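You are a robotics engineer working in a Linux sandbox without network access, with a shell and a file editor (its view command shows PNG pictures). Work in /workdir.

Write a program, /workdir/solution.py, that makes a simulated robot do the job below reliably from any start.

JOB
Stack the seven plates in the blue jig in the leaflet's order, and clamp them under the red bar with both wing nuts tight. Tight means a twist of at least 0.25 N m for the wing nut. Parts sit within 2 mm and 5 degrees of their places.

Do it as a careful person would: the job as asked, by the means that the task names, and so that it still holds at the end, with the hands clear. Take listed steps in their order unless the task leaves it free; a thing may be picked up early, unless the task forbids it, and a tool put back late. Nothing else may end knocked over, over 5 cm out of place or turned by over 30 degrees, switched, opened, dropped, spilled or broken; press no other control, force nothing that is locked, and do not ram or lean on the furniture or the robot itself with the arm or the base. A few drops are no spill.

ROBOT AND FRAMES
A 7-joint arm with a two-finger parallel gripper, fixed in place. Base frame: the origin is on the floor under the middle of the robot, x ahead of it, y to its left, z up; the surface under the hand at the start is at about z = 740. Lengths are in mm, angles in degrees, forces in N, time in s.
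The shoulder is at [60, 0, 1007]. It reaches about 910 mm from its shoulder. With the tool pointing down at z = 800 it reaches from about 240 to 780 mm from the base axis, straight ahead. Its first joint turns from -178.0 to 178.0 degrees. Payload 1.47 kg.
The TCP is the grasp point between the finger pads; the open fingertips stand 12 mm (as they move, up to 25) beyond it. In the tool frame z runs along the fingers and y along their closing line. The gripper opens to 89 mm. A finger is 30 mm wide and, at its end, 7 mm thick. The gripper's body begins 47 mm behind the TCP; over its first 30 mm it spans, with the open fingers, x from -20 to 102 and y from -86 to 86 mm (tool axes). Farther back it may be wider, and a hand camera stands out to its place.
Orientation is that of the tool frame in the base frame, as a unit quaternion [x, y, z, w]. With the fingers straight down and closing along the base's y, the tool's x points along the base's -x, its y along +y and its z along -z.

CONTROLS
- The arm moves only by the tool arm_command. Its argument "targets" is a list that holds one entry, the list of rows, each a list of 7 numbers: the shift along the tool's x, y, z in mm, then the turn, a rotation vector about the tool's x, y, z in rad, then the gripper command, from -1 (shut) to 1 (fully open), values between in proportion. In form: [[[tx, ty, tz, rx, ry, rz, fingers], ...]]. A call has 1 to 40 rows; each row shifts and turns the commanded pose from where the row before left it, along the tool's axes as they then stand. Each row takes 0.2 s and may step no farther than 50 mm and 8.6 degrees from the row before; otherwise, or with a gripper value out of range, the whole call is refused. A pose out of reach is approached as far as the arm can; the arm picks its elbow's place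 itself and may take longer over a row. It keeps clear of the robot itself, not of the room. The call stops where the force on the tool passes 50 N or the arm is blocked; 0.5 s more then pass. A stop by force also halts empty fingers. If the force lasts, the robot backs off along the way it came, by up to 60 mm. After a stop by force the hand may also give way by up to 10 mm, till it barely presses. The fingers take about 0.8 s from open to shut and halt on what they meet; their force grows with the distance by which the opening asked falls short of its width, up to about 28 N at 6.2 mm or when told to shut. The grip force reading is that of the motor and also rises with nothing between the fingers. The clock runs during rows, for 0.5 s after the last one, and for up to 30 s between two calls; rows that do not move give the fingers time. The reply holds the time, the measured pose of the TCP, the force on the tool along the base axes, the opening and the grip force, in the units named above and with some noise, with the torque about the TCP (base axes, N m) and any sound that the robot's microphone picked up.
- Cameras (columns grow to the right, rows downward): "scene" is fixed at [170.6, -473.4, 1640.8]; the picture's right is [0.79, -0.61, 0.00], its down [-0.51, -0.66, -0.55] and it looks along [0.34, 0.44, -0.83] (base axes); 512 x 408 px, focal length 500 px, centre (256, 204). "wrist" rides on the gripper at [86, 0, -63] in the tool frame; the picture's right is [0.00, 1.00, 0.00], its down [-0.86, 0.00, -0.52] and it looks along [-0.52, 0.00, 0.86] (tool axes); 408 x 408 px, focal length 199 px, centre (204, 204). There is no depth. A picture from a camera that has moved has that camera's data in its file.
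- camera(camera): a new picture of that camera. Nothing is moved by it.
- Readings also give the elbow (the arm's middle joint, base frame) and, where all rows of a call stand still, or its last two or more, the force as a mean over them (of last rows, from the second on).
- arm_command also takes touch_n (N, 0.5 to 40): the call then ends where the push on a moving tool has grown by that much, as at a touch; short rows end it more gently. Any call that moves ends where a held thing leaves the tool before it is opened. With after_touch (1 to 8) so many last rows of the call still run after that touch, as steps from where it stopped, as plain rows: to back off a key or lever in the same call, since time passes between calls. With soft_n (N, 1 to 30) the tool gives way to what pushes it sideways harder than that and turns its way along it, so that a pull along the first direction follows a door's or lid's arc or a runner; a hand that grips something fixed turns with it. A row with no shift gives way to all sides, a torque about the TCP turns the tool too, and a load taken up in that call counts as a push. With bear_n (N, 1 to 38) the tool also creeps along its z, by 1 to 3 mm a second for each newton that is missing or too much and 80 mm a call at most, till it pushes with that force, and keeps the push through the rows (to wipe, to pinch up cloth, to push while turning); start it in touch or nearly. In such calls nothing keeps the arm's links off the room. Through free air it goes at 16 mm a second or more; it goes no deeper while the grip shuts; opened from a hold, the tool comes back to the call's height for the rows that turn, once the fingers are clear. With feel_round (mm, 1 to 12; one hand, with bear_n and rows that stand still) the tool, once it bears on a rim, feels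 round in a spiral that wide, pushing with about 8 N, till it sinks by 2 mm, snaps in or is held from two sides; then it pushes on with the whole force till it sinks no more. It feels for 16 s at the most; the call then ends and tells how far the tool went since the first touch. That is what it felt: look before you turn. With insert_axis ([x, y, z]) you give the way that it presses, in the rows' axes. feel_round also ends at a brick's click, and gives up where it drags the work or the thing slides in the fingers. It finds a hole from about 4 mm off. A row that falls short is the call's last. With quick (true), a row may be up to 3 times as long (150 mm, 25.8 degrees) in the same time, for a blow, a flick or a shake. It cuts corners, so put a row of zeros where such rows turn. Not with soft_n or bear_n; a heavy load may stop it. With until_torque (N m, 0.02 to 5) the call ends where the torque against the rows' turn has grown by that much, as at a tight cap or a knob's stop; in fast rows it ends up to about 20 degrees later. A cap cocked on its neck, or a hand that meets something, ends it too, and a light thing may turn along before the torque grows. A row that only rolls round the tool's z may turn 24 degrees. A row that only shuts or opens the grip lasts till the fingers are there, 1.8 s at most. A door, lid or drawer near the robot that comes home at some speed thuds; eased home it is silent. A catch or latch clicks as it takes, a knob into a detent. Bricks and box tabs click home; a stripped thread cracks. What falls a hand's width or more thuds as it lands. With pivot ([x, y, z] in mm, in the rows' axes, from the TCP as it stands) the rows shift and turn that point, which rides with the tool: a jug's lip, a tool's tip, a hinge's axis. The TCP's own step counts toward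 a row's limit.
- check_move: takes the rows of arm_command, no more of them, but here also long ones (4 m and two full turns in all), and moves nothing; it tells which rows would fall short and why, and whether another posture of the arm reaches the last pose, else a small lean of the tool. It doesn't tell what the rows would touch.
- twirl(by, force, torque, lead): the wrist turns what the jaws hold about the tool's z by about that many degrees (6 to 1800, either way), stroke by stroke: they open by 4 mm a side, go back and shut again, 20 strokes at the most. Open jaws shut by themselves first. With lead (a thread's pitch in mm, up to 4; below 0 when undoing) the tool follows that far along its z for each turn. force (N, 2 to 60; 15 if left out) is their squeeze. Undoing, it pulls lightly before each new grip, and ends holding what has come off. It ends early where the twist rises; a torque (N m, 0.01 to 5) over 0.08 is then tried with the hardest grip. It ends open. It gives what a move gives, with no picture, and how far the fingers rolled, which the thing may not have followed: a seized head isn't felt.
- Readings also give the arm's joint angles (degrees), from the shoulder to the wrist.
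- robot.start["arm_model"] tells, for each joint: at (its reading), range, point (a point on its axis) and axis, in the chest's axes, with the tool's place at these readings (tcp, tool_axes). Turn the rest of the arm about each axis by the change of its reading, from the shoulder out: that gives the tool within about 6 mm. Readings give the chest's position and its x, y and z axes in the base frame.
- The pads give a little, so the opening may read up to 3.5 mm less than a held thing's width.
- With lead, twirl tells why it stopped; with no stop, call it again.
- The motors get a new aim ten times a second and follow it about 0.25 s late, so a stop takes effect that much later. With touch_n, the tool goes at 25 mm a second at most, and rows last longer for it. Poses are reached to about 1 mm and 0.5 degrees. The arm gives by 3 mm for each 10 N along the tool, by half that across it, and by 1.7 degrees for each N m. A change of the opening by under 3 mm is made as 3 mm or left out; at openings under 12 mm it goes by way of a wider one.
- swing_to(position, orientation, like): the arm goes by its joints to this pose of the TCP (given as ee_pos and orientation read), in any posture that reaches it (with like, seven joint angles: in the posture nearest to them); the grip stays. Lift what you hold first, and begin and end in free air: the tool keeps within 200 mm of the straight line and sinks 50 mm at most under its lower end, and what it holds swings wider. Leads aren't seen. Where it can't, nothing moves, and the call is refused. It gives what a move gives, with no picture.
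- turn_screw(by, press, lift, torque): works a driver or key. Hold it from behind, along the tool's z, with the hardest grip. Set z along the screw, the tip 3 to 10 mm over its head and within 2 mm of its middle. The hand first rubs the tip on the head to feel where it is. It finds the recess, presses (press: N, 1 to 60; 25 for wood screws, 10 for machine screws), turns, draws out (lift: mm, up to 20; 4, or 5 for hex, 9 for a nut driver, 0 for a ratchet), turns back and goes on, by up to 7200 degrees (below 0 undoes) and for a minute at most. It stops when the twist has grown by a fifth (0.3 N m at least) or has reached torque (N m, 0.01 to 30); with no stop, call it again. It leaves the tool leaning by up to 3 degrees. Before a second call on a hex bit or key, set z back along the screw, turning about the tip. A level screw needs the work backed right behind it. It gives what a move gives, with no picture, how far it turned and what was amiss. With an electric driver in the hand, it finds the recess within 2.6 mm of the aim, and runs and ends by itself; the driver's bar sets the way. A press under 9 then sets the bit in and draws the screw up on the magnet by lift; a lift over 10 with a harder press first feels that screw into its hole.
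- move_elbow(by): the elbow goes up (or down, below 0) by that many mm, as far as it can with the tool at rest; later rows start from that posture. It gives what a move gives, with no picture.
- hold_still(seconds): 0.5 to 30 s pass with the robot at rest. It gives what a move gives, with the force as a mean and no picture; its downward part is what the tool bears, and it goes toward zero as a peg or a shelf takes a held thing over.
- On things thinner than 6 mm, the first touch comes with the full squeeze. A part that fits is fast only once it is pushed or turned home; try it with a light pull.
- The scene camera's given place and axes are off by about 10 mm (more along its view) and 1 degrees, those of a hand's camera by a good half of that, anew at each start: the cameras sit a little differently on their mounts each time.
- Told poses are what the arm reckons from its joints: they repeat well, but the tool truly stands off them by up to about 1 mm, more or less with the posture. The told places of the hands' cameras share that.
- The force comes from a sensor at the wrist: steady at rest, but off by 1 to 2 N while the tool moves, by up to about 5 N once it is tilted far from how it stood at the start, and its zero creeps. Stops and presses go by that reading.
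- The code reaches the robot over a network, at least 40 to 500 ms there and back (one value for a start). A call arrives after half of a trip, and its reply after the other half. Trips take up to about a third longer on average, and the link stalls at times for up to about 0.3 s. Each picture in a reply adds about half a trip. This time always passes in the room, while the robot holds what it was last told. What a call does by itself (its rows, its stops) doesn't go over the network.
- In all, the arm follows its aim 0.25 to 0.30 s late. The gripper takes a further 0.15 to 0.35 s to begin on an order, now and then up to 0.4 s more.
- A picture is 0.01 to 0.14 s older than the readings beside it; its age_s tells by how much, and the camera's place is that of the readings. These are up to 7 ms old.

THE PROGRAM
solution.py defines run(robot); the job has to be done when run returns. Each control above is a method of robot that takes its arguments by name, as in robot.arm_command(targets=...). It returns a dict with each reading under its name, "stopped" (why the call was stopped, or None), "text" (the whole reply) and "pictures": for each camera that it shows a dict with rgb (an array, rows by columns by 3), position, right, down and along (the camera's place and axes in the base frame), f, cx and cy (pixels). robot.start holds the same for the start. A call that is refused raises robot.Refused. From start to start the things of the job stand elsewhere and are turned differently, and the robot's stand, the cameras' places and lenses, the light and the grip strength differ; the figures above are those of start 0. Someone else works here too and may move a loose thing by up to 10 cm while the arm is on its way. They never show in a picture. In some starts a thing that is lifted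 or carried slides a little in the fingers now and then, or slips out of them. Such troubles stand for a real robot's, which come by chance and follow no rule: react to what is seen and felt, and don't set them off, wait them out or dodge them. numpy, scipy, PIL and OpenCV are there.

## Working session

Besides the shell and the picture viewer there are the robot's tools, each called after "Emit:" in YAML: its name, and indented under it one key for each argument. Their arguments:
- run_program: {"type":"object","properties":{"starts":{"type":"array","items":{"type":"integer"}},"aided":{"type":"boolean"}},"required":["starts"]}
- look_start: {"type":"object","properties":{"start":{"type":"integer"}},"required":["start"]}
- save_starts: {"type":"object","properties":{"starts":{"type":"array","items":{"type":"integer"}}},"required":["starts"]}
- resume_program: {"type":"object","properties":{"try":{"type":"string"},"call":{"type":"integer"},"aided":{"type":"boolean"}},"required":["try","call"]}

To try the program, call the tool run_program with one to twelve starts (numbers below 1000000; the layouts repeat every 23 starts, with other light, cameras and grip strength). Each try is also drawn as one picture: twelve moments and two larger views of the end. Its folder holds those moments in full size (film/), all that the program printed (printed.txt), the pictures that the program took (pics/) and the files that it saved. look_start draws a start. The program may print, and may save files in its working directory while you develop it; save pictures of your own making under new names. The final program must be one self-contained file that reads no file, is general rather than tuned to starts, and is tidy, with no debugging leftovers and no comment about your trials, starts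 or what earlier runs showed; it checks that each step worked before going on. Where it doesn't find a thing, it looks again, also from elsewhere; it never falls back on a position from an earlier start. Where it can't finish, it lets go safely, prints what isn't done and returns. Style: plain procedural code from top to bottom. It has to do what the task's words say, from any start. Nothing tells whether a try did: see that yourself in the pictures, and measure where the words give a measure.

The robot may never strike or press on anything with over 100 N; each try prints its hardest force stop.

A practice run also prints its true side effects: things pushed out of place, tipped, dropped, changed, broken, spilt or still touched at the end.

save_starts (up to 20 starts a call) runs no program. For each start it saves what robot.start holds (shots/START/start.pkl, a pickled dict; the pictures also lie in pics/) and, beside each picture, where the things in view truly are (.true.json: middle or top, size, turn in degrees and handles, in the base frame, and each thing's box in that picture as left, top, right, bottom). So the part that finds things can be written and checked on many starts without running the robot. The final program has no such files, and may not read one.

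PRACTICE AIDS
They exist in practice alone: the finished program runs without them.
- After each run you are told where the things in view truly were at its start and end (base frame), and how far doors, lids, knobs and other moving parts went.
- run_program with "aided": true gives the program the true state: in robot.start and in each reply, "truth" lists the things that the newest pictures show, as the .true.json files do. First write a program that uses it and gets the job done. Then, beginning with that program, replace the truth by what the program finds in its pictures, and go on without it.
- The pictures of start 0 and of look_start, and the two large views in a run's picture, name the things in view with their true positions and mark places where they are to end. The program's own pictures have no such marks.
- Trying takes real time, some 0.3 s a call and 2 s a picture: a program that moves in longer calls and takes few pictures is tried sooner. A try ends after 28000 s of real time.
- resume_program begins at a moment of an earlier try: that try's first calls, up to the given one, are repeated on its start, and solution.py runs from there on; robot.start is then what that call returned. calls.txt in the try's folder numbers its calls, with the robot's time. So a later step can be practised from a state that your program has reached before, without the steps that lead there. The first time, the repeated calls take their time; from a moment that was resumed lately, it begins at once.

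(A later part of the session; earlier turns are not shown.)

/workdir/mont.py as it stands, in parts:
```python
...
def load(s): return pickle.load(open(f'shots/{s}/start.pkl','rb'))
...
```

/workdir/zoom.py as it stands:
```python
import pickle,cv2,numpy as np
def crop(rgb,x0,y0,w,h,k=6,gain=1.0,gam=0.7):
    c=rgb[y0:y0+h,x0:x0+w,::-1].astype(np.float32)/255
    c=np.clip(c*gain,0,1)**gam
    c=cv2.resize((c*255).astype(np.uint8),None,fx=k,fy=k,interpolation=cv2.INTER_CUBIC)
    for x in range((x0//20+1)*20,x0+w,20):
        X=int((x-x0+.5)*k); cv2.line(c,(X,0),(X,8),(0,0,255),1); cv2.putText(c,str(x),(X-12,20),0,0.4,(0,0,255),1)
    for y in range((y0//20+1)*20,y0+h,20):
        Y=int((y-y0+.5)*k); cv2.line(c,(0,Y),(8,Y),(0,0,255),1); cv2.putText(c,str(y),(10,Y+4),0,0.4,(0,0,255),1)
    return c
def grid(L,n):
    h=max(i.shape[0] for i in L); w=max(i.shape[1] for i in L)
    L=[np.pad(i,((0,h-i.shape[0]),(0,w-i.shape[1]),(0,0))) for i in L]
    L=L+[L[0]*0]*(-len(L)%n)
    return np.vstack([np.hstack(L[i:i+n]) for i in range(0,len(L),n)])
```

```bash
cd /workdir && cat > ef.py <<'E'
import numpy as np, cv2, pickle, itertools
from scipy.spatial.transform import Rotation as Rot
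from scipy.optimize import least_squares
def cam(p,cal):
    R=np.c_[p['right'],p['down'],p['along']]
    return p['position']+R@cal[:3], R@Rot.from_rotvec(cal[3:6]).as_matrix()
def proj(p,cal,P):
    C,R=cam(p,cal); q=(P-C)@R
    x=q[...,:2]/q[...,2:]
    if len(cal)>6: x=x*(1+cal[6]+cal[7]*(x**2).sum(-1,keepdims=True))
    return x*p['f']+[p['cx']-.5,p['cy']-.5]
def hidden(C,P,boxes,eps=0.3):
    d=P-C; out=np.zeros(len(P),bool)
    for lo,hi in boxes:
        a=(lo+eps-C)/d; b=(hi-eps-C)/d
        t0=np.minimum(a,b).max(1); t1=np.maximum(a,b).min(1)
        out|=(t0<t1)&(t0<1)&(t1>0)
    return out
def feat(p):
    if 'F' not in p:
        L=np.sqrt(p['rgb'].astype(np.float32)+5); G=np.log(p['rgb'].astype(np.float32)+10)
        p['F']=np.dstack([L.mean(2)/5,(G[...,2]-G[...,0])*1.5,(G[...,0]-G[...,1])*1.5]).astype(np.float32)
    return p['F']
def search(p,uv,n,reach):
    s=np.arange(-reach-1,reach+1.01,.5); t=np.c_[-n[:,1],n[:,0]]
    pr=0
    for k in (-1,0,1):
        q=(uv[:,None]+s[None,:,None]*n[:,None]+k*t[:,None]).astype(np.float32)
        pr=pr+cv2.remap(feat(p),q[...,0],q[...,1],cv2.INTER_CUBIC)/3
    g=np.linalg.norm(pr[:,2:]-pr[:,:-2],axis=2); s=s[1:-1]
    pk=(g[:,1:-1]>=g[:,2:])&(g[:,1:-1]>=g[:,:-2])
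    i=np.argmax(g[:,1:-1]*pk*np.exp(-.5*(s[1:-1]/reach)**2),1)+1; r=np.arange(len(i))
    a,b,c=g[r,i-1],g[r,i],g[r,i+1]
    return s[i]+.25*(a-c)/np.minimum(a-2*b+c,-1e-6), b*pk[r,i-1]
GM=np.zeros((408,408),np.uint8)
for pts in ([(95,235),(132,235),(132,290),(92,380),(0,380),(0,310)],[(313,235),(275,235),(275,290),(315,380),(408,380),(408,310)],[(0,372),(408,372),(408,408),(0,408)]): cv2.fillPoly(GM,[np.array(pts)],1)
E
cat > ba1.py <<'E'
from ef import *
from zoom import grid
S=[s[2] for s in pickle.load(open('runs/005_start0/shots.pkl','rb'))]
A=[list(s['pictures'].values())[0] for s in pickle.load(open('runs/004_start0/shots.pkl','rb'))]
V=S[1:14]+A[7:12]
D0=dict(bu=104,bv=44,bh=14,wu=63,wi=54.4,wv=23.4,wh=67,pu=41,pv=19,au=50,av=14,ah=27,su=80,sh=97,sr=5,z0=0)
K=list(D0)
def model(D):
    D=type('D',(),D); E=[];B=[]
    B.append(([-D.bu,-D.bv,0],[D.bu,D.bv,D.bh])); B.append(([-D.au,-D.av,0],[D.au,D.av,D.ah]))
    for s in (1,-1):
        E+=[([-D.bu,s*D.bv,D.bh],[D.bu,s*D.bv,D.bh]),([s*D.bu,-D.bv,D.bh],[s*D.bu,D.bv,D.bh]),([-D.bu,s*D.bv,D.z0],[D.bu,s*D.bv,D.z0]),([s*D.bu,-D.bv,D.z0],[s*D.bu,D.bv,D.z0]),
            ([-D.au,s*D.av,D.ah],[D.au,s*D.av,D.ah]),([s*D.wu,-D.wv,D.wh],[s*D.wu,D.wv,D.wh]),([s*D.wi,-D.wv,D.wh],[s*D.wi,D.wv,D.wh])]
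        B.append(([s*51,-D.wv,0],[s*D.wu,D.wv,D.wh-5]));B.append(([s*D.wi,-D.wv,0],[s*D.wu,D.wv,D.wh]));B.append(([s*D.su-5,-5,0],[s*D.su+5,5,D.sh-1]))
        for t in (1,-1):
            B.append(([s*D.pu,t*17,0],[s*D.wu,t*D.wv,D.wh-5]));B.append(([s*D.pu,t*D.pv,0],[s*D.wu,t*D.wv,D.wh]))
            E+=[([s*D.pu,t*D.wv,D.wh],[s*D.wu,t*D.wv,D.wh]),([s*D.pu,t*D.pv,D.wh],[s*51,t*D.pv,D.wh]),([s*D.pu,t*D.wv,D.bh],[s*D.pu,t*D.wv,D.wh]),([s*D.wu,t*D.wv,D.bh],[s*D.wu,t*D.wv,D.wh]),([s*D.pu,t*D.wv,D.bh],[s*D.wu,t*D.wv,D.bh])]
    B=[(np.minimum(a,b),np.maximum(a,b)) for a,b in B]
    return np.array(E,float),B
E0,_=model(D0)
ei=np.concatenate([[i]*max(2,int(np.linalg.norm(e[1]-e[0])/3)) for i,e in enumerate(E0)]); et=np.concatenate([(np.arange((ei==i).sum())+1)/((ei==i).sum()+1) for i in range(len(E0))])
def pts(x,p):
    D=dict(zip(K,x[11:])); E,B=model(D)
    P=E[ei,0]+(E[ei,1]-E[ei,0])*et[:,None]; T=E[ei,1]-E[ei,0]
    Rj=Rot.from_euler('z',x[10]).as_matrix(); o=np.array([x[8],x[9],740]); C=(cam(p,x[:8])[0]-o)@Rj
    for s in (1,-1):
        c=np.array([s*D['su'],0,0]); d=C-c; d[2]=0; n=np.cross(d,[0,0,1])/np.linalg.norm(d)
        for t in (1,-1):
            z=np.linspace(D['sh']-55,D['sh']-4,14)
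            P=np.r_[P,c+t*n*(D['sr'])+z[:,None]*[0,0,1]];T=np.r_[T,np.tile([0,0,1],(14,1))]
    T=T/np.linalg.norm(T,axis=1)[:,None]
    return P,T,Rj,o,C,B
x=np.r_[np.array([1,3,-6,0,0,0,0,0]),604,11.5,np.pi/2,[D0[k] for k in K]]
for it,reach in enumerate((8,6,4,3,2,2,1.5,1.5)):
    M=[]
    for p in V:
        P,T,Rj,o,C,B=pts(x,p)
        uv=proj(p,x[:8],P@Rj.T+o); t=proj(p,x[:8],(P+T)@Rj.T+o)-uv; t/=np.linalg.norm(t,axis=1)[:,None]; n=np.c_[-t[:,1],t[:,0]]
        hid=hidden(C,P,B); hid[-56:]=hidden(C,P[-56:],[b for b in B if b[1][2]<80])
        ok=~hid&(uv>4).all(1)&(uv<403).all(1); ok[ok]&=GM[uv[ok,1].astype(int),uv[ok,0].astype(int)]==0
        i=np.where(ok)[0]; d,g=search(p,uv[i],n[i],reach); k=g>0.05
        M.append((i[k],(uv[i]+d[:,None]*n[i])[k],n[i][k],np.minimum(g[k]/.25,1)))
    def res(x,sep=False):
        out=[]
        for p,(i,uv,n,w) in zip(V,M):
            P,T,Rj,o,C,B=pts(x,p)
            out.append(((proj(p,x[:8],P[i]@Rj.T+o)-uv)*n).sum(1)*w)
        if sep: return out
        return np.r_[np.concatenate(out),(x[11:]-[D0[k] for k in K])*.05,x[-1]*30,x[6:8]*(1e4 if it<6 else 0)]
    r=least_squares(res,x,loss='cauchy',f_scale=reach/6,x_scale='jac',max_nfev=12); x=r.x
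    if it in(5,7):
        print(reach,x[:3].round(2),np.degrees(x[3:6]).round(2),x[6:8].round(4),x[8:10].round(2),np.degrees(x[10]).round(2),np.median(abs(r.fun)).round(3))
        print({k:float(round(v,2)) for k,v in zip(K,x[11:])})
print([float(np.median(abs(o)).round(2)) for o in res(x,True)])
ims=[]
for j in (1,4,10,14):
    p=V[j];i,uv,n,w=M[j];P,T,Rj,o,C,B=pts(x,p);q=proj(p,x[:8],P[i]@Rj.T+o)
    im=cv2.resize(((p['rgb'][:,:,::-1]/255.)**.7*255).astype(np.uint8),None,fx=3,fy=3,interpolation=cv2.INTER_CUBIC)
    for a in q: cv2.circle(im,tuple(((a+.5)*3).astype(int)),1,(0,0,255),-1)
    a=(q.min(0)*3-20).clip(0).astype(int);b=(q.max(0)*3+20).astype(int); im=im[a[1]:b[1],a[0]:b[0]]
    ims.append(im if im.shape[1]>im.shape[0] else np.rot90(im))
cv2.imwrite('v/a.png',grid(ims,2))
E
time python3 ba1.py
```

```text
2 [ 2.22  3.77 -0.37] [ 0.51 -0.89  0.17] [0.0013 0.    ] [604.37  10.93] 89.97 0.251
{'bu': 98.46, 'bv': 42.39, 'bh': 11.11, 'wu': 59.99, 'wi': 52.28, 'wv': 22.32, 'wh': 63.87, 'pu': 39.59, 'pv': 18.37, 'au': 50.79, 'av': 13.27, 'ah': 21.31, 'su': 75.42, 'sh': -737.68, 'sr': 3.76, 'z0': -1.33}
1.5 [ 2.22  3.77 -0.37] [ 0.51 -0.89  0.17] [0.0013 0.    ] [604.37  10.93] 89.97 0.238
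{'bu': 98.46, 'bv': 42.39, 'bh': 11.11, 'wu': 59.99, 'wi': 52.28, 'wv': 22.32, 'wh': 63.87, 'pu': 39.59, 'pv': 18.37, 'au': 50.79, 'av': 13.27, 'ah': 21.31, 'su': 75.42, 'sh': -737.68, 'sr': 3.76, 'z0': -1.33}
[0.18, 0.26, 0.23, 0.24, 0.16, 0.26, 0.25, 0.17, 0.2, 0.15, 0.17, 0.26, 0.19, 0.38, 0.31, 0.26, 0.35, 0.6]
real	0m11.395s
user	0m15.375s
sys	0m0.212s
```

View /workdir/v/a.png

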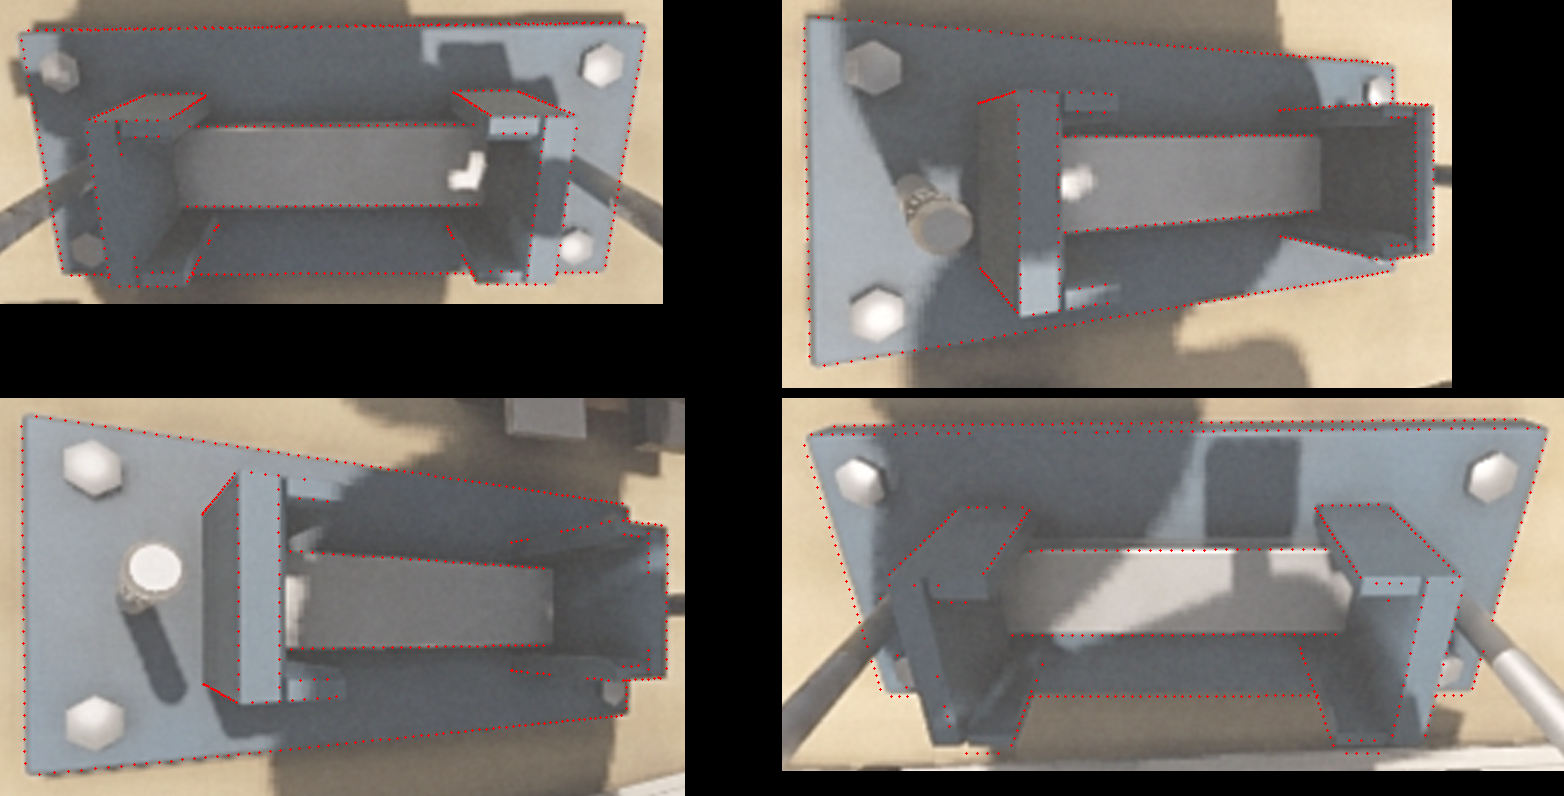

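```bash
cd /workdir && python3 - <<'E'
s=open('ba1.py').read()
s=s.replace("z=np.linspace(D['sh']-55,D['sh']-4,14)","z=np.linspace(40,88,14)")
s=s.replace("    T=T/np.linalg.norm(T,axis=1)[:,None]\n","""    for s in (1,-1):
        a=np.linspace(0,2*np.pi,12,endpoint=False)
        P=np.r_[P,np.c_[s*D['su']+D['tr']*np.cos(a),D['tr']*np.sin(a),D['sh']+0*a]];T=np.r_[T,np.c_[-np.sin(a),np.cos(a),0*a]]
    T=T/np.linalg.norm(T,axis=1)[:,None]
""")
s=s.replace("-56:","-80:").replace("sr=5,z0=0","sr=5,tr=4,z0=0")
s=s.replace("bu=104,bv=44,bh=14,wu=63,wi=54.4,wv=23.4,wh=67,pu=41,pv=19,au=50,av=14,ah=27,su=80,sh=97","bu=99,bv=42.5,bh=12,wu=60,wi=52.5,wv=22.5,wh=64,pu=40,pv=18.5,au=50,av=13.5,ah=22,su=76,sh=94")
s=s.replace("[1,3,-6,0,0,0,0,0]),604,11.5","[2,4,-1,.009,-.015,.003,0,0]),604.4,11").replace("(8,6,4,3,2,2,1.5,1.5)","(5,4,3,3,2,2,2,2)").replace("max_nfev=12","max_nfev=25").replace("x_scale='jac'","x_scale=np.r_[1,1,1,.01,.01,.01,.01,.01,1,1,.01,np.ones(len(K))]")
s=s.replace("(1e4 if it<6 else 0)","(1e4 if it<6 else 1)")
open('ba1.py','w').write(s)
E
time python3 ba1.py
```

```text
2 [ 2.47  3.77 -0.05] [ 0.51 -0.98  0.29] [0. 0.] [604.38  10.95] 89.82 0.246
{'bu': 98.38, 'bv': 42.38, 'bh': 11.24, 'wu': 59.95, 'wi': 52.29, 'wv': 22.3, 'wh': 63.89, 'pu': 39.51, 'pv': 18.34, 'au': 50.04, 'av': 13.3, 'ah': 21.31, 'su': 75.96, 'sh': 92.34, 'sr': 3.75, 'tr': 3.01, 'z0': -1.38}
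2 [ 2.45  4.02 -1.1 ] [ 0.56 -0.97  0.28] [0.003  0.0085] [604.37  10.95] 89.83 0.241
{'bu': 98.31, 'bv': 42.37, 'bh': 11.34, 'wu': 60.03, 'wi': 52.39, 'wv': 22.34, 'wh': 63.99, 'pu': 39.58, 'pv': 18.38, 'au': 49.81, 'av': 13.31, 'ah': 21.43, 'su': 76.02, 'sh': 92.48, 'sr': 3.75, 'tr': 3.02, 'z0': -1.34}
[0.18, 0.22, 0.22, 0.25, 0.17, 0.29, 0.24, 0.19, 0.18, 0.16, 0.19, 0.26, 0.16, 0.42, 0.38, 0.33, 0.38, 0.76]
real	0m13.438s
user	0m17.923s
sys	0m0.130s
```

View /workdir/v/a.png

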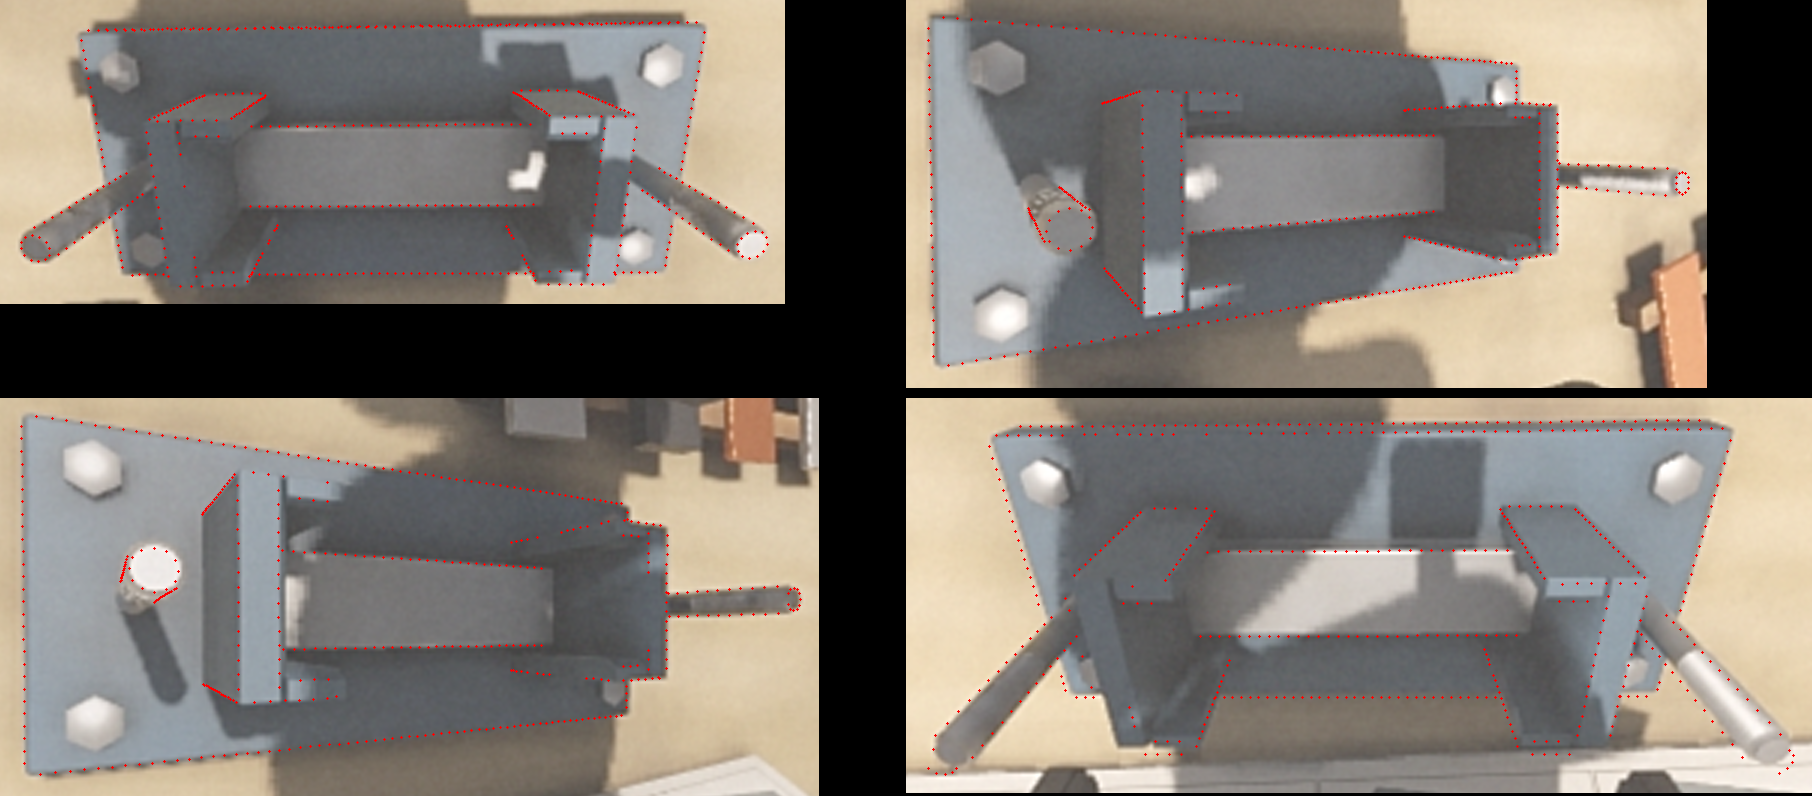

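```bash
cd /workdir && sed -e 's/^V=.*/V=S[1:14]/' -e 's/for j in (1,4,10,14)/for j in (1,4,10,6)/' ba1.py > ba2.py && cat >> ba2.py <<'E'
# per view: free 6-dof of the jig
for p,(i,uv,n,w) in zip(V,M):
    P,T,Rj,o,C,B=pts(x,p)
    f=lambda y:((proj(p,x[:8],P[i]@Rot.from_rotvec([0,0,y[3]/100]).as_matrix().T@Rj.T+o+y[:3])-uv)*n).sum(1)*w
    r=least_squares(f,np.zeros(4),loss='cauchy',f_scale=.3)
    print(r.x.round(2),np.median(abs(r.fun)).round(2))
E
python3 ba2.py; sed -e 's/^V=.*/V=A[7:13]/' -e 's/for j in (1,4,10,14)/for j in (1,2)/' -e 's/\[D0\[k\] for k in K\])\*.05/[D0[k] for k in K])*5/' -e 's/bu=99,bv=42.5,bh=12,wu=60,wi=52.5,wv=22.5,wh=64,pu=40,pv=18.5,au=50,av=13.5,ah=22,su=76,sh=94,sr=5,tr=4/bu=98.3,bv=42.3,bh=11.5,wu=60,wi=52.3,wv=22.3,wh=64,pu=39.6,pv=18.3,au=50,av=13.3,ah=21.5,su=76,sh=92.4,sr=3.8,tr=3/' ba1.py > ba3.py; python3 ba3.py
```

```text
2 [ 2.25  3.21 -0.2 ] [ 0.27 -0.88  0.09] [-0.  0.] [604.48  10.88] 89.99 0.177
{'bu': 97.86, 'bv': 41.94, 'bh': 13.36, 'wu': 59.91, 'wi': 52.28, 'wv': 22.22, 'wh': 64.39, 'pu': 39.27, 'pv': 18.3, 'au': 50.0, 'av': 13.05, 'ah': 24.27, 'su': 75.9, 'sh': 92.65, 'sr': 3.76, 'tr': 3.04, 'z0': 0.0}
2 [ 2.23  3.36 -0.62] [ 0.31 -0.87  0.09] [0.0004 0.0061] [604.47  10.88] 90.0 0.175
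{'bu': 97.79, 'bv': 41.93, 'bh': 13.44, 'wu': 59.95, 'wi': 52.32, 'wv': 22.24, 'wh': 64.46, 'pu': 39.33, 'pv': 18.32, 'au': 49.97, 'av': 13.07, 'ah': 24.16, 'su': 75.93, 'sh': 92.7, 'sr': 3.76, 'tr': 3.04, 'z0': 0.0}
[0.15, 0.18, 0.16, 0.26, 0.14, 0.24, 0.28, 0.19, 0.13, 0.15, 0.14, 0.2, 0.16]
[ 0.01 -0.16  0.24 -0.05] 0.13
[-0.02  0.27  0.19  0.08] 0.13
[-0.11 -0.14 -0.03 -0.06] 0.16
[ 0.34 -0.04  0.13  0.01] 0.15
[-0.03  0.1   0.1   0.02] 0.13
[-0.32  0.05 -0.2   0.06] 0.19
[ 0.37 -0.1   0.13 -0.06] 0.15
[-0.15 -0.15  0.02  0.1 ] 0.16
[ 0.02  0.04 -0.2  -0.07] 0.12
[-0.   -0.1  -0.26 -0.04] 0.15
[-0.05  0.05  0.07  0.03] 0.14
[0.19 0.05 0.37 0.  ] 0.14
[-0.16  0.06 -0.05  0.03] 0.16
2 [3.74 4.92 0.05] [ 0.64 -0.74  0.3 ] [0. 0.] [604.2   13.78] 89.89 0.198
{'bu': 97.79, 'bv': 41.77, 'bh': 11.49, 'wu': 59.66, 'wi': 52.03, 'wv': 22.04, 'wh': 62.88, 'pu': 38.88, 'pv': 18.04, 'au': 50.0, 'av': 12.95, 'ah': 22.18, 'su': 75.46, 'sh': 90.21, 'sr': 3.76, 'tr': 3.68, 'z0': -0.0}
2 [ 3.69  5.39 -1.62] [ 0.75 -0.76  0.33] [0.0099 0.0092] [604.28  13.7 ] 89.86 0.202
{'bu': 97.46, 'bv': 41.63, 'bh': 11.51, 'wu': 59.55, 'wi': 51.97, 'wv': 21.98, 'wh': 63.04, 'pu': 38.84, 'pv': 18.02, 'au': 50.0, 'av': 12.9, 'ah': 22.24, 'su': 75.32, 'sh': 90.41, 'sr': 3.75, 'tr': 3.68, 'z0': -0.0}
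[0.13, 0.12, 0.35, 0.22, 0.16, 0.57]
```

```bash
cd /workdir && python3 - <<'E'
from zoom import *
S=[s[2] for s in pickle.load(open('runs/005_start0/shots.pkl','rb'))]
A=[list(s['pictures'].values())[0] for s in pickle.load(open('runs/004_start0/shots.pkl','rb'))]
cv2.imwrite('v/a.png',grid([crop(S[15]['rgb'],135,200,110,110,6,2.2),crop(S[17]['rgb'],35,160,110,110,6,2.2),crop(S[17]['rgb'],150,195,110,110,6,2.2),crop(S[12]['rgb'],320,40,88,130,5,1.0),crop(A[14]['rgb'],150,170,110,110,6,2.2),crop(S[26]['rgb'],120,215,165,165,4,2.5)],3))
E
```

```text
(no output)
```

View /workdir/v/a.png

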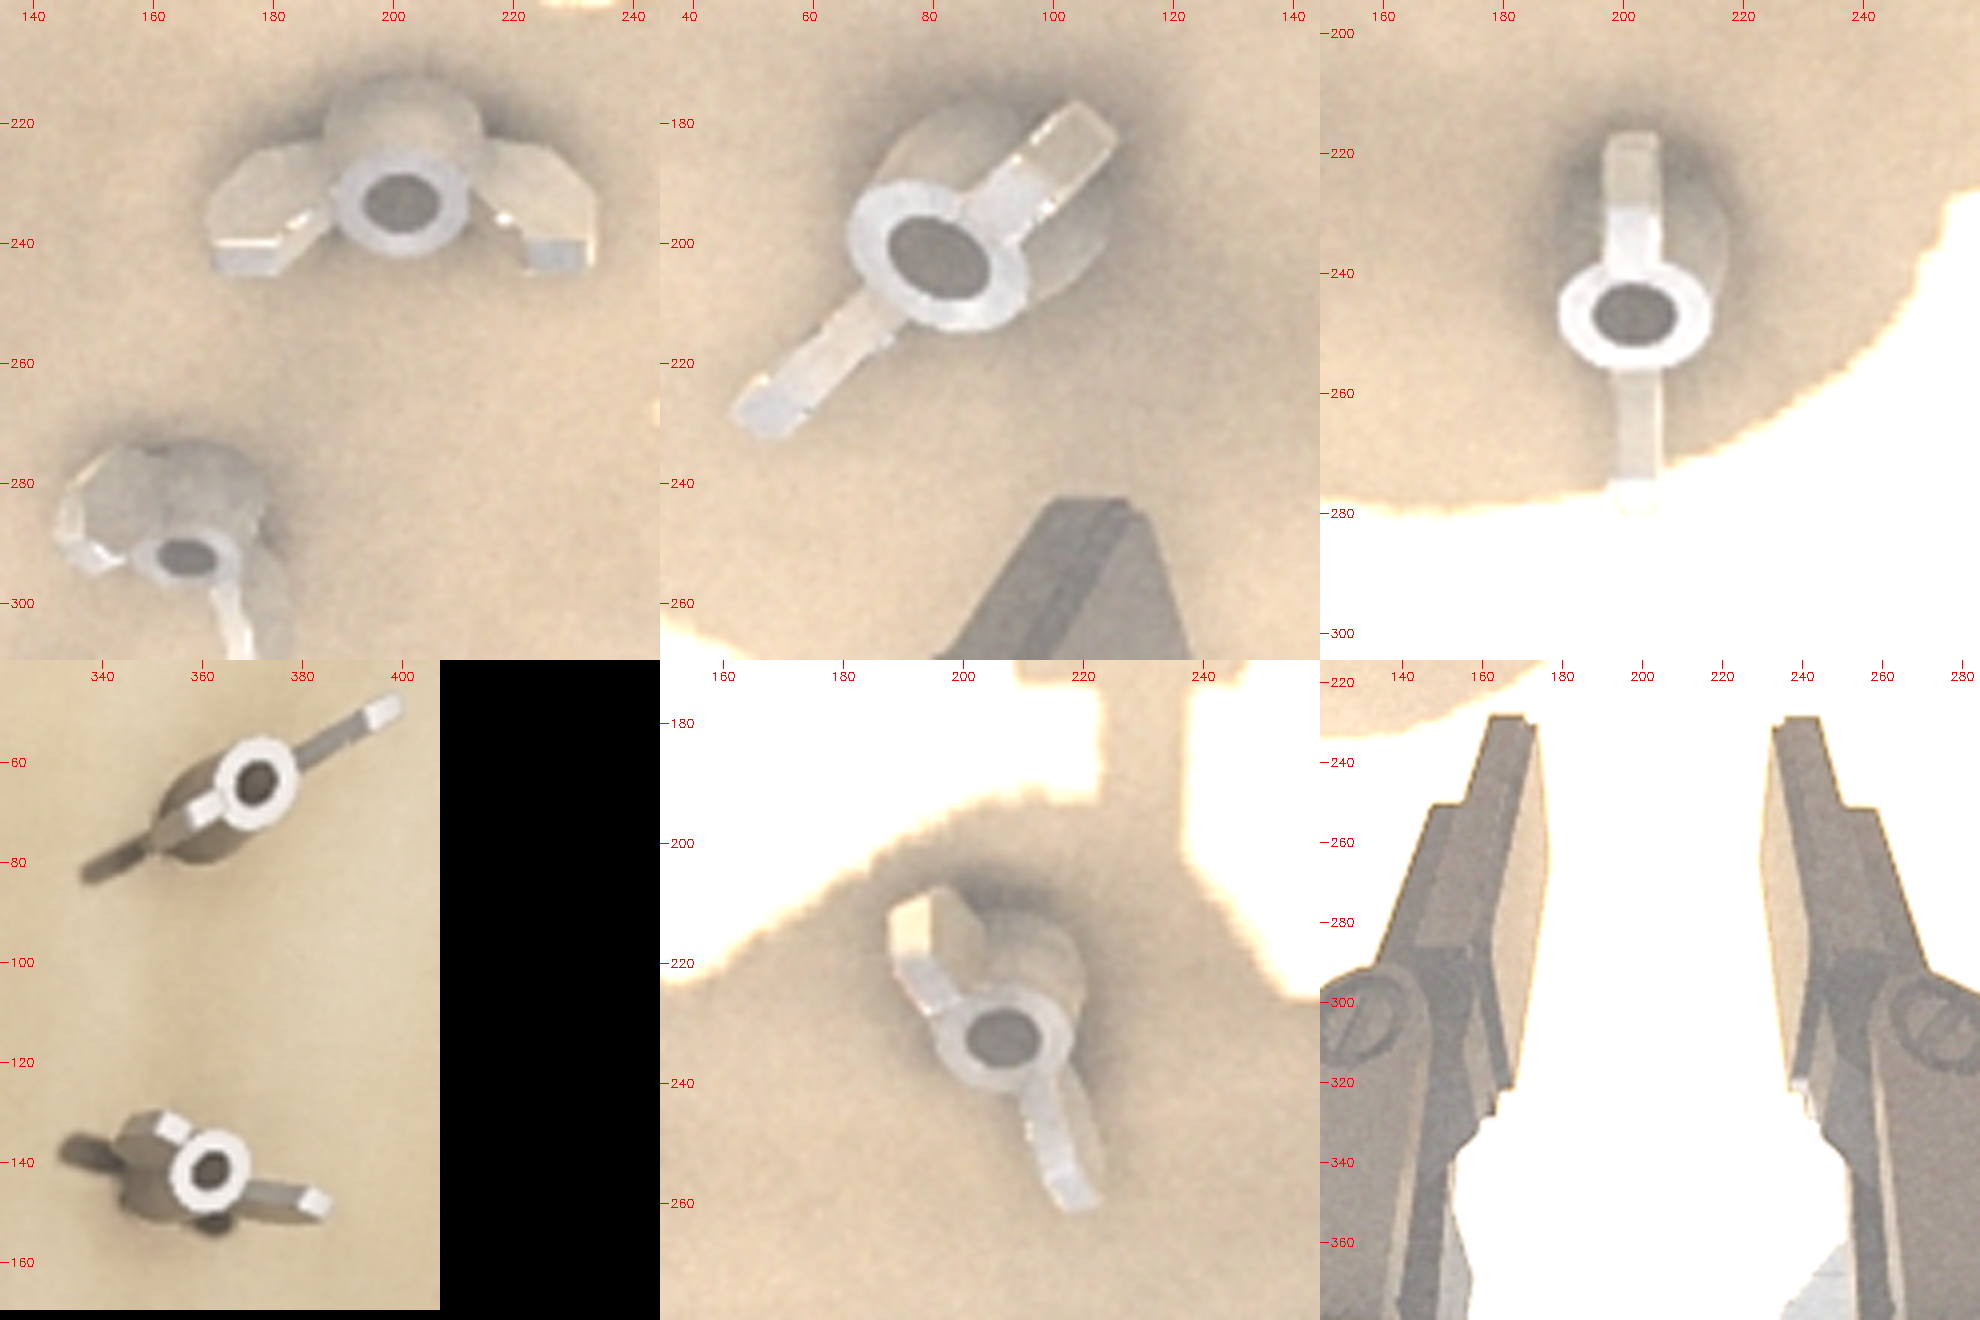

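```bash
cd /workdir && cat > exp_lib.py <<'E'
import numpy as np, cv2, pickle
from scipy.spatial.transform import Rotation as Rot
class X: pass
s=X()
def down(yaw,pitch=0):
    return Rot.from_euler('z',yaw,degrees=True).as_matrix()@Rot.from_euler('y',-pitch,degrees=True).as_matrix()@np.diag([-1.,1,-1])
def pose(): return np.array(s.r['ee_pos'],float), Rot.from_quat(s.r['orientation']).as_matrix()
def show(tag):
    r=s.r
    extra={k:v for k,v in r.items() if k not in('stopped','text','time_s','ee_pos','orientation','contact_force','ft_torque','opening','grip_force','joint angles','elbow','chest position','chest axes','truth','pictures')}
    R=pose()[1]
    print(tag,r['time_s'],r['ee_pos'],'yaw %.1f'%np.degrees(np.arctan2(-R[1,0],-R[0,0])),'F',r['contact_force'],'T',r['ft_torque'],'o',r['opening'],r['grip_force'],'j7',r['joint angles'][6],(r['stopped'] or '')[:70],extra or '')
def rows(L,tag='rows',**kw):
    s.r=s.robot.arm_command(targets=[[[float(v) for v in r] for r in L]],**kw); show(tag)
def go(p,R,step=40,tag='go',**kw):
    p0,R0=pose(); p1=np.array(p,float)
    rv=Rot.from_matrix(R0.T@R).as_rotvec()
    n=int(max(1,np.ceil(np.linalg.norm(p1-p0)/step),np.ceil(np.degrees(np.linalg.norm(rv))/8)))
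    out=[];Q=R0
    for i in range(n):
        out.append([*(Q.T@(p1-p0)/n),*(rv/n),s.g]); Q=Q@Rot.from_rotvec(rv/n).as_matrix()
    rows(out,tag,**kw)
def fine(p,R):
    for i in range(4):
        go(p,R,tag='fine')
        if np.linalg.norm((pose()[0]-p)[:2])<.4: break
def grip(o):
    s.g=max(-1,o/44.45-1); rows([[0,0,0,0,0,0,s.g]],'grip')
def still():
    s.r=s.robot.hold_still(seconds=0.5); show('still')
def snap(tag):
    c=s.robot.camera(camera='wrist'); s.shots.append((tag,{k:v for k,v in s.r.items() if k!='truth'},c['pictures']['wrist']))
    pickle.dump(s.shots,open('shots.pkl','wb'))
def begin(robot):
    s.robot=robot; s.r=robot.start; s.g=1; s.shots=[]
E
cp exp_lib.py solution.py; cat >> solution.py <<'E'
def run(robot):
    begin(robot)
    s.r=robot.swing_to(position=[480,0,1050],orientation=Rot.from_matrix(down(-180)).as_quat().tolist(),like=[0,-10,0,100,0,100,0])
    J=np.array([604.5,10.9]); top=764.2
    for x,y,yaw,t in [(490,120,4,9),(486,179,4,4),(494,60,4,5),(533,-319,13,6),(481,239,4,5),(507,-202,13,4),(520,-261,13,9),(546,-378,13,10)]:
        print('---',t)
        R=down(yaw-180); s.g=50/44.45-1
        go([x,y,900],R); go([x,y,830],R); snap('look'); 
        z=754+25.3-(2.5 if t<9 else 0)
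        go([x,y,z+10],R); fine([x,y,z],R); still(); grip(0)
        go([x,y,z+25],R); still(); snap('held')
        go([x,y,900],R); R=down(-90); go([*J,900],R); snap('over')
        h=z-754
        fine([*J,(812 if t<10 else 840)+h],R); snap('mouth')
        go([*J,top+h+5],R,step=4,touch_n=6,tag='down')
        go([*J,top+h-3],R,step=1,touch_n=3,tag='touch'); still()
        print('bottom at',pose()[0][2]-h,'expected',top)
        grip(44); go([*J,900],R); snap('placed')
        top+=t
E
```

```text
(no output)
```

Emit:
run_program:
  starts: [0]

```text
start 0: the program ran to its end; ended at 239 s after 200 calls; force stops 0; side effects: none; picture: runs/006_start0/film.png
truly, at the start (base frame, mm): thick black plate middle [490.0, 120.0, 758.0], turned 4.0 degrees; copper plate middle [507.0, -202.0, 756.0], turned 13.0 degrees; bright plate middle [481.0, 239.0, 756.0], turned 4.0 degrees; blued plate middle [533.0, -319.0, 757.0], turned 13.0 degrees; bright plate middle [494.0, 60.0, 756.0], turned 4.0 degrees; copper plate middle [486.0, 179.0, 756.0], turned 4.0 degrees; thick black plate middle [520.0, -261.0, 758.0], turned 13.0 degrees; clamp bar middle [546.0, -378.0, 759.0], turned 13.0 degrees; wing nut middle [459.0, -39.0, 750.0], turned 155.0 degrees; wing nut middle [461.0, -108.0, 750.0], turned 28.0 degrees; plate rest middle [488.0, 150.0, 747.0], turned -86.0 degrees
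truly, at the end (base frame, mm): thick black plate middle [605.0, 10.0, 768.0], turned 90.0 degrees; bright plate middle [605.0, 10.0, 790.0], turned 90.0 degrees; blued plate middle [605.0, 10.0, 785.0], turned 90.0 degrees; bright plate middle [605.0, 10.0, 779.0], turned 90.0 degrees; thick black plate middle [605.0, 11.0, 801.0], turned 90.0 degrees; clamp bar middle [605.0, 11.0, 811.0], turned 90.0 degrees; wing nut middle [459.0, -39.0, 750.0], turned 155.0 degrees; wing nut middle [461.0, -108.0, 750.0], turned 28.0 degrees; leaflet middle [780.0, -2.0, 873.0], turned -87.0 degrees; plate rest middle [488.0, 150.0, 747.0], turned -86.0 degrees; plate rest middle [526.0, -290.0, 747.0], turned -77.0 degrees
': [-0.25, 0.24, -0.18]}
grip 220.8 [545.7, -378.2, 779.0] yaw -166.7 F [-0.2, 0.3, 0.0] T [-0.02, -0.05, 0.0] o 24.0 27.8 j7 -56.4  {'mean force': [-0.22, 0.32, -0.09], "joints allow a turn about the tool's z of": [260.0, -150.0]}
go 221.8 [545.7, -378.2, 804.9] yaw -167.3 F [0.0, 0.0, -3.1] T [-0.01, -0.01, 0.0] o 24.0 27.9 j7 -55.5  {"joints allow a turn about the tool's z of": [260.0, -150.0]}
still 223.0 [545.6, -378.1, 804.5] yaw -167.3 F [-0.1, 0.1, -3.3] T [-0.01, -0.02, 0.0] o 24.0 27.9 j7 -55.5  {'mean force': [-0.12, 0.14, -3.37]}
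go 224.7 [546.3, -377.6, 899.9] yaw -166.7 F [-0.2, 0.1, -3.1] T [-0.02, -0.04, 0.0] o 24.0 28.1 j7 -54.8  {"joints allow a turn about the tool's z of": [250.0, -130.0]}
go 227.6 [604.8, 10.4, 899.1] yaw -90.2 F [-0.6, -0.6, -3.7] T [0.04, -0.07, 0.0] o 24.0 28.0 j7 -85.8  {"joints allow a turn about the tool's z of": [270.0, -90.0]}
fine 229.0 [604.2, 12.1, 865.3] yaw -90.0 F [-0.3, 0.3, -3.4] T [-0.05, -0.05, 0.0] o 24.0 27.8 j7 -85.4  {"joints allow a turn about the tool's z of": [300.0, -120.0]}
fine 229.9 [604.7, 10.4, 865.8] yaw -90.0 F [-0.3, 0.2, -3.4] T [-0.04, -0.04, -0.01] o 24.0 27.8 j7 -85.6  {"joints allow a turn about the tool's z of": [300.0, -120.0]}
fine 230.8 [604.7, 10.6, 865.7] yaw -90.0 F [-0.2, 0.2, -3.4] T [-0.04, -0.04, 0.0] o 24.0 28.3 j7 -85.9  {"joints allow a turn about the tool's z of": [300.0, -120.0]}
down 233.4 [604.4, 11.0, 835.8] yaw -89.9 F [0.1, 0.0, -3.0] T [-0.01, -0.05, 0.02] o 24.0 28.0 j7 -85.1  {"joints allow a turn about the tool's z of": [300.0, -120.0]}
touch 235.4 [604.6, 11.2, 833.4] yaw -89.9 F [0.1, -0.1, -2.2] T [0.02, -0.04, 0.0] o 24.0 27.1 j7 -85.1 stopped in row 6: the force on the tool changed by as much as was aske {"joints allow a turn about the tool's z of": [300.0, -120.0], 'stopped in row 6': "the force on the tool changed by as much as was asked; the commanded pose now lies on the row's line, as far along as the tool got"}
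still 236.6 [604.5, 11.2, 833.4] yaw -89.9 F [-0.3, 0.0, -2.5] T [0.01, -0.05, 0.0] o 24.0 27.7 j7 -85.1  {'mean force': [-0.12, -0.08, -2.5]}
bottom at 808.1 expected 806.2
grip 237.9 [604.6, 11.2, 833.5] yaw -89.9 F [-0.3, -0.1, 0.1] T [0.01, -0.05, 0.0] o 43.6 0.0 j7 -85.1  {'mean force': [-0.32, -0.05, -0.64], "joints allow a turn about the tool's z of": [300.0, -120.0]}
go 239.0 [603.9, 10.9, 899.8] yaw -90.0 F [-0.5, 0.0, -0.2] T [-0.02, -0.08, -0.01] o 43.6 0.1 j7 -86.0  {"joints allow a turn about the tool's z of": [270.0, -90.0]}
```

```bash
cd /workdir; sed -e "s/{\"joints.*//" -e "s/, \"joints.*//" runs/006_start0/printed.txt | grep -E "^(---|grip|still|down|touch|bottom)" | cut -c1-175 | head -42;  python3 - <<'E'
from zoom import *
S=pickle.load(open('runs/006_start0/shots.pkl','rb'))
ims=[s[2]['rgb'][:,:,::-1].copy() for s in S]
sel=[0,1,3,4, 5,6,8,9, 21,22,23,24, 35,36,38,39]
cv2.imwrite('v/a.png',grid([ims[i] for i in sel],4))
E
```

```text
--- 9
still 12.7 [489.8, 119.6, 779.4] yaw -175.6 F [0.0, 0.0, -0.1] T [-0.01, -0.01, 0.0] o 49.9 0.2 j7 13.5  {'mean force': [0.0, -0.06, -0.01]}
grip 14.8 [489.8, 119.8, 779.4] yaw -175.6 F [0.0, 0.3, 0.1] T [0.03, -0.01, 0.01] o 31.9 27.5 j7 13.5  {'mean force': [0.02, 0.16, 0.18]
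still 17.0 [489.5, 119.8, 803.8] yaw -176.1 F [0.1, 0.1, -2.3] T [-0.01, 0.01, 0.0] o 31.9 28.0 j7 13.4  {'mean force': [0.12, 0.11, -2.29]}
down 27.1 [604.4, 11.4, 794.5] yaw -89.8 F [1.0, 0.8, -1.4] T [0.0, -0.02, 0.09] o 31.9 27.9 j7 -85.9  
touch 28.9 [604.5, 11.3, 790.8] yaw -89.8 F [1.2, 0.9, -2.6] T [0.02, -0.02, 0.08] o 31.9 27.6 j7 -86.5 stopped in row 6: the force on the tool changed by as much as was aske 
still 30.1 [604.4, 11.5, 791.5] yaw -89.9 F [2.0, 1.8, -2.6] T [0.03, -0.04, 0.2] o 31.9 27.8 j7 -86.0  {'mean force': [1.7, 1.57, -2.48]}
bottom at 766.2 expected 764.2
grip 31.4 [604.2, 10.6, 791.8] yaw -89.9 F [-0.1, 0.1, 0.2] T [-0.02, -0.01, 0.0] o 43.6 0.0 j7 -86.0  {'mean force': [0.59, 0.93, -0.69]
--- 4
still 41.9 [486.1, 178.9, 775.9] yaw -175.9 F [-0.2, -0.1, 0.1] T [0.02, -0.03, 0.01] o 49.5 0.0 j7 21.5  {'mean force': [-0.16, -0.09, 0.15]}
grip 44.0 [486.1, 178.9, 776.0] yaw -176.1 F [-0.1, 0.0, 0.0] T [0.01, -0.02, 0.0] o 31.9 27.7 j7 21.8  {'mean force': [-0.09, 0.03, 0.11]
still 46.1 [485.4, 179.3, 801.8] yaw -176.1 F [0.2, 0.0, -1.1] T [0.0, 0.03, 0.0] o 31.9 27.6 j7 21.8  {'mean force': [0.15, 0.03, -1.13]}
down 56.9 [604.4, 12.2, 821.0] yaw -89.6 F [1.3, 1.9, -1.2] T [0.01, -0.07, 0.08] o 31.9 27.4 j7 -86.7 stopped in row 6: the force on the tool changed by as much as was aske 
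touch 60.2 [604.2, 12.1, 811.2] yaw -89.6 F [2.4, 2.5, -1.6] T [0.05, -0.07, 0.14] o 31.9 27.8 j7 -86.7 stopped in row 13: the force on the tool changed by as much as was ask 
still 61.4 [604.7, 12.2, 811.3] yaw -89.9 F [1.0, 3.0, -1.2] T [0.06, -0.08, 0.16] o 31.9 27.7 j7 -86.3  {'mean force': [1.62, 2.87, -1.46]}
bottom at 788.5 expected 773.2
grip 62.9 [604.1, 11.1, 811.8] yaw -90.4 F [-0.3, 0.2, -0.2] T [-0.03, -0.05, 0.0] o 44.0 0.0 j7 -85.9  {'mean force': [0.38, 1.09, -0.32]
--- 5
still 74.8 [494.5, 60.2, 776.5] yaw -176.2 F [-0.3, 0.1, 0.0] T [-0.01, -0.04, 0.0] o 49.9 0.1 j7 5.8  {'mean force': [-0.13, 0.07, -0.06]}
grip 76.5 [494.2, 60.9, 776.8] yaw -176.2 F [0.2, 0.0, 0.1] T [-0.03, -0.02, 0.0] o 31.9 28.1 j7 5.7  {'mean force': [-0.02, 0.03, 0.13]
still 78.6 [494.0, 59.4, 801.8] yaw -175.8 F [-0.1, 0.2, -1.4] T [-0.03, -0.02, 0.0] o 31.9 28.3 j7 4.5  {'mean force': [-0.12, 0.11, -1.23]}
down 89.8 [604.6, 11.1, 805.6] yaw -89.8 F [-1.2, 2.8, 0.4] T [0.01, 0.01, 0.12] o 31.9 28.6 j7 -85.9  
touch 91.7 [604.5, 11.6, 801.3] yaw -89.8 F [-0.6, 1.0, 0.3] T [0.01, -0.03, 0.15] o 31.9 28.0 j7 -85.8 stopped in row 6: the force on the tool changed by as much as was aske 
still 92.9 [604.5, 11.6, 801.4] yaw -89.8 F [-0.9, 2.5, 0.6] T [0.02, -0.03, 0.11] o 31.9 27.8 j7 -85.8  {'mean force': [-0.76, 1.94, 0.37]}
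bottom at 778.6 expected 777.2
grip 94.2 [604.9, 10.2, 801.7] yaw -90.3 F [-0.1, -0.1, 0.2] T [0.01, -0.02, 0.0] o 44.4 0.1 j7 -85.8  {'mean force': [-0.42, 0.95, 0.22]
--- 6
still 105.0 [533.0, -319.0, 777.4] yaw -167.3 F [-0.1, 0.0, -0.1] T [0.0, -0.03, -0.01] o 50.4 0.0 j7 -52.3  {'mean force': [-0.02, -0.01, -0.03]}
grip 106.5 [532.9, -318.9, 777.4] yaw -167.3 F [-0.3, 0.4, 0.1] T [0.01, -0.02, 0.0] o 31.9 28.2 j7 -52.3  {'mean force': [-0.14, 0.22, 0.07]
still 108.7 [533.1, -319.5, 801.0] yaw -166.8 F [0.0, 0.0, -1.6] T [0.0, -0.01, 0.0] o 31.9 28.0 j7 -52.3  {'mean force': [0.06, 0.06, -1.61]}
down 120.9 [604.8, 11.4, 828.3] yaw -89.7 F [-1.0, 0.2, -1.2] T [0.0, 0.0, -0.04] o 31.9 28.3 j7 -86.3 stopped in row 4: the force on the tool changed by as much as was aske 
touch 122.0 [605.1, 11.2, 827.7] yaw -90.2 F [0.0, 0.1, -1.4] T [-0.02, 0.0, 0.0] o 31.9 28.0 j7 -85.9 stopped in row 3: the force on the tool changed by as much as was aske 
still 123.2 [605.1, 11.1, 827.4] yaw -90.2 F [-0.2, -0.1, -1.2] T [0.01, -0.02, 0.01] o 31.9 27.4 j7 -85.9  {'mean force': [-0.13, -0.01, -1.18]}
bottom at 804.6 expected 782.2
grip 124.5 [605.2, 11.1, 827.5] yaw -90.2 F [-0.3, 0.0, 0.2] T [0.0, -0.05, 0.0] o 44.4 0.1 j7 -85.9  {'mean force': [-0.16, -0.02, -0.17]
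--- 5
still 136.4 [480.6, 239.2, 776.8] yaw -175.8 F [-0.2, 0.2, 0.1] T [-0.02, -0.04, 0.0] o 49.5 0.1 j7 30.8  {'mean force': [-0.3, 0.11, 0.03]}
grip 137.9 [480.6, 239.2, 776.9] yaw -175.8 F [-0.1, 0.3, 0.3] T [-0.01, -0.04, 0.0] o 31.9 28.3 j7 30.8  {'mean force': [-0.26, 0.17, 0.17]
still 140.3 [480.7, 238.6, 801.1] yaw -176.1 F [-0.2, -0.1, -1.5] T [0.01, -0.03, 0.0] o 31.9 27.4 j7 29.7  {'mean force': [-0.14, -0.03, -1.42]}
down 150.1 [604.5, 12.0, 816.5] yaw -89.9 F [0.0, 0.6, -0.8] T [0.0, -0.02, 0.23] o 31.9 28.7 j7 -85.8  
touch 151.7 [604.6, 11.2, 814.3] yaw -89.9 F [0.7, 0.9, -2.7] T [0.05, -0.03, 0.22] o 31.9 27.9 j7 -85.9 stopped in row 4: the force on the tool changed by as much as was aske
```

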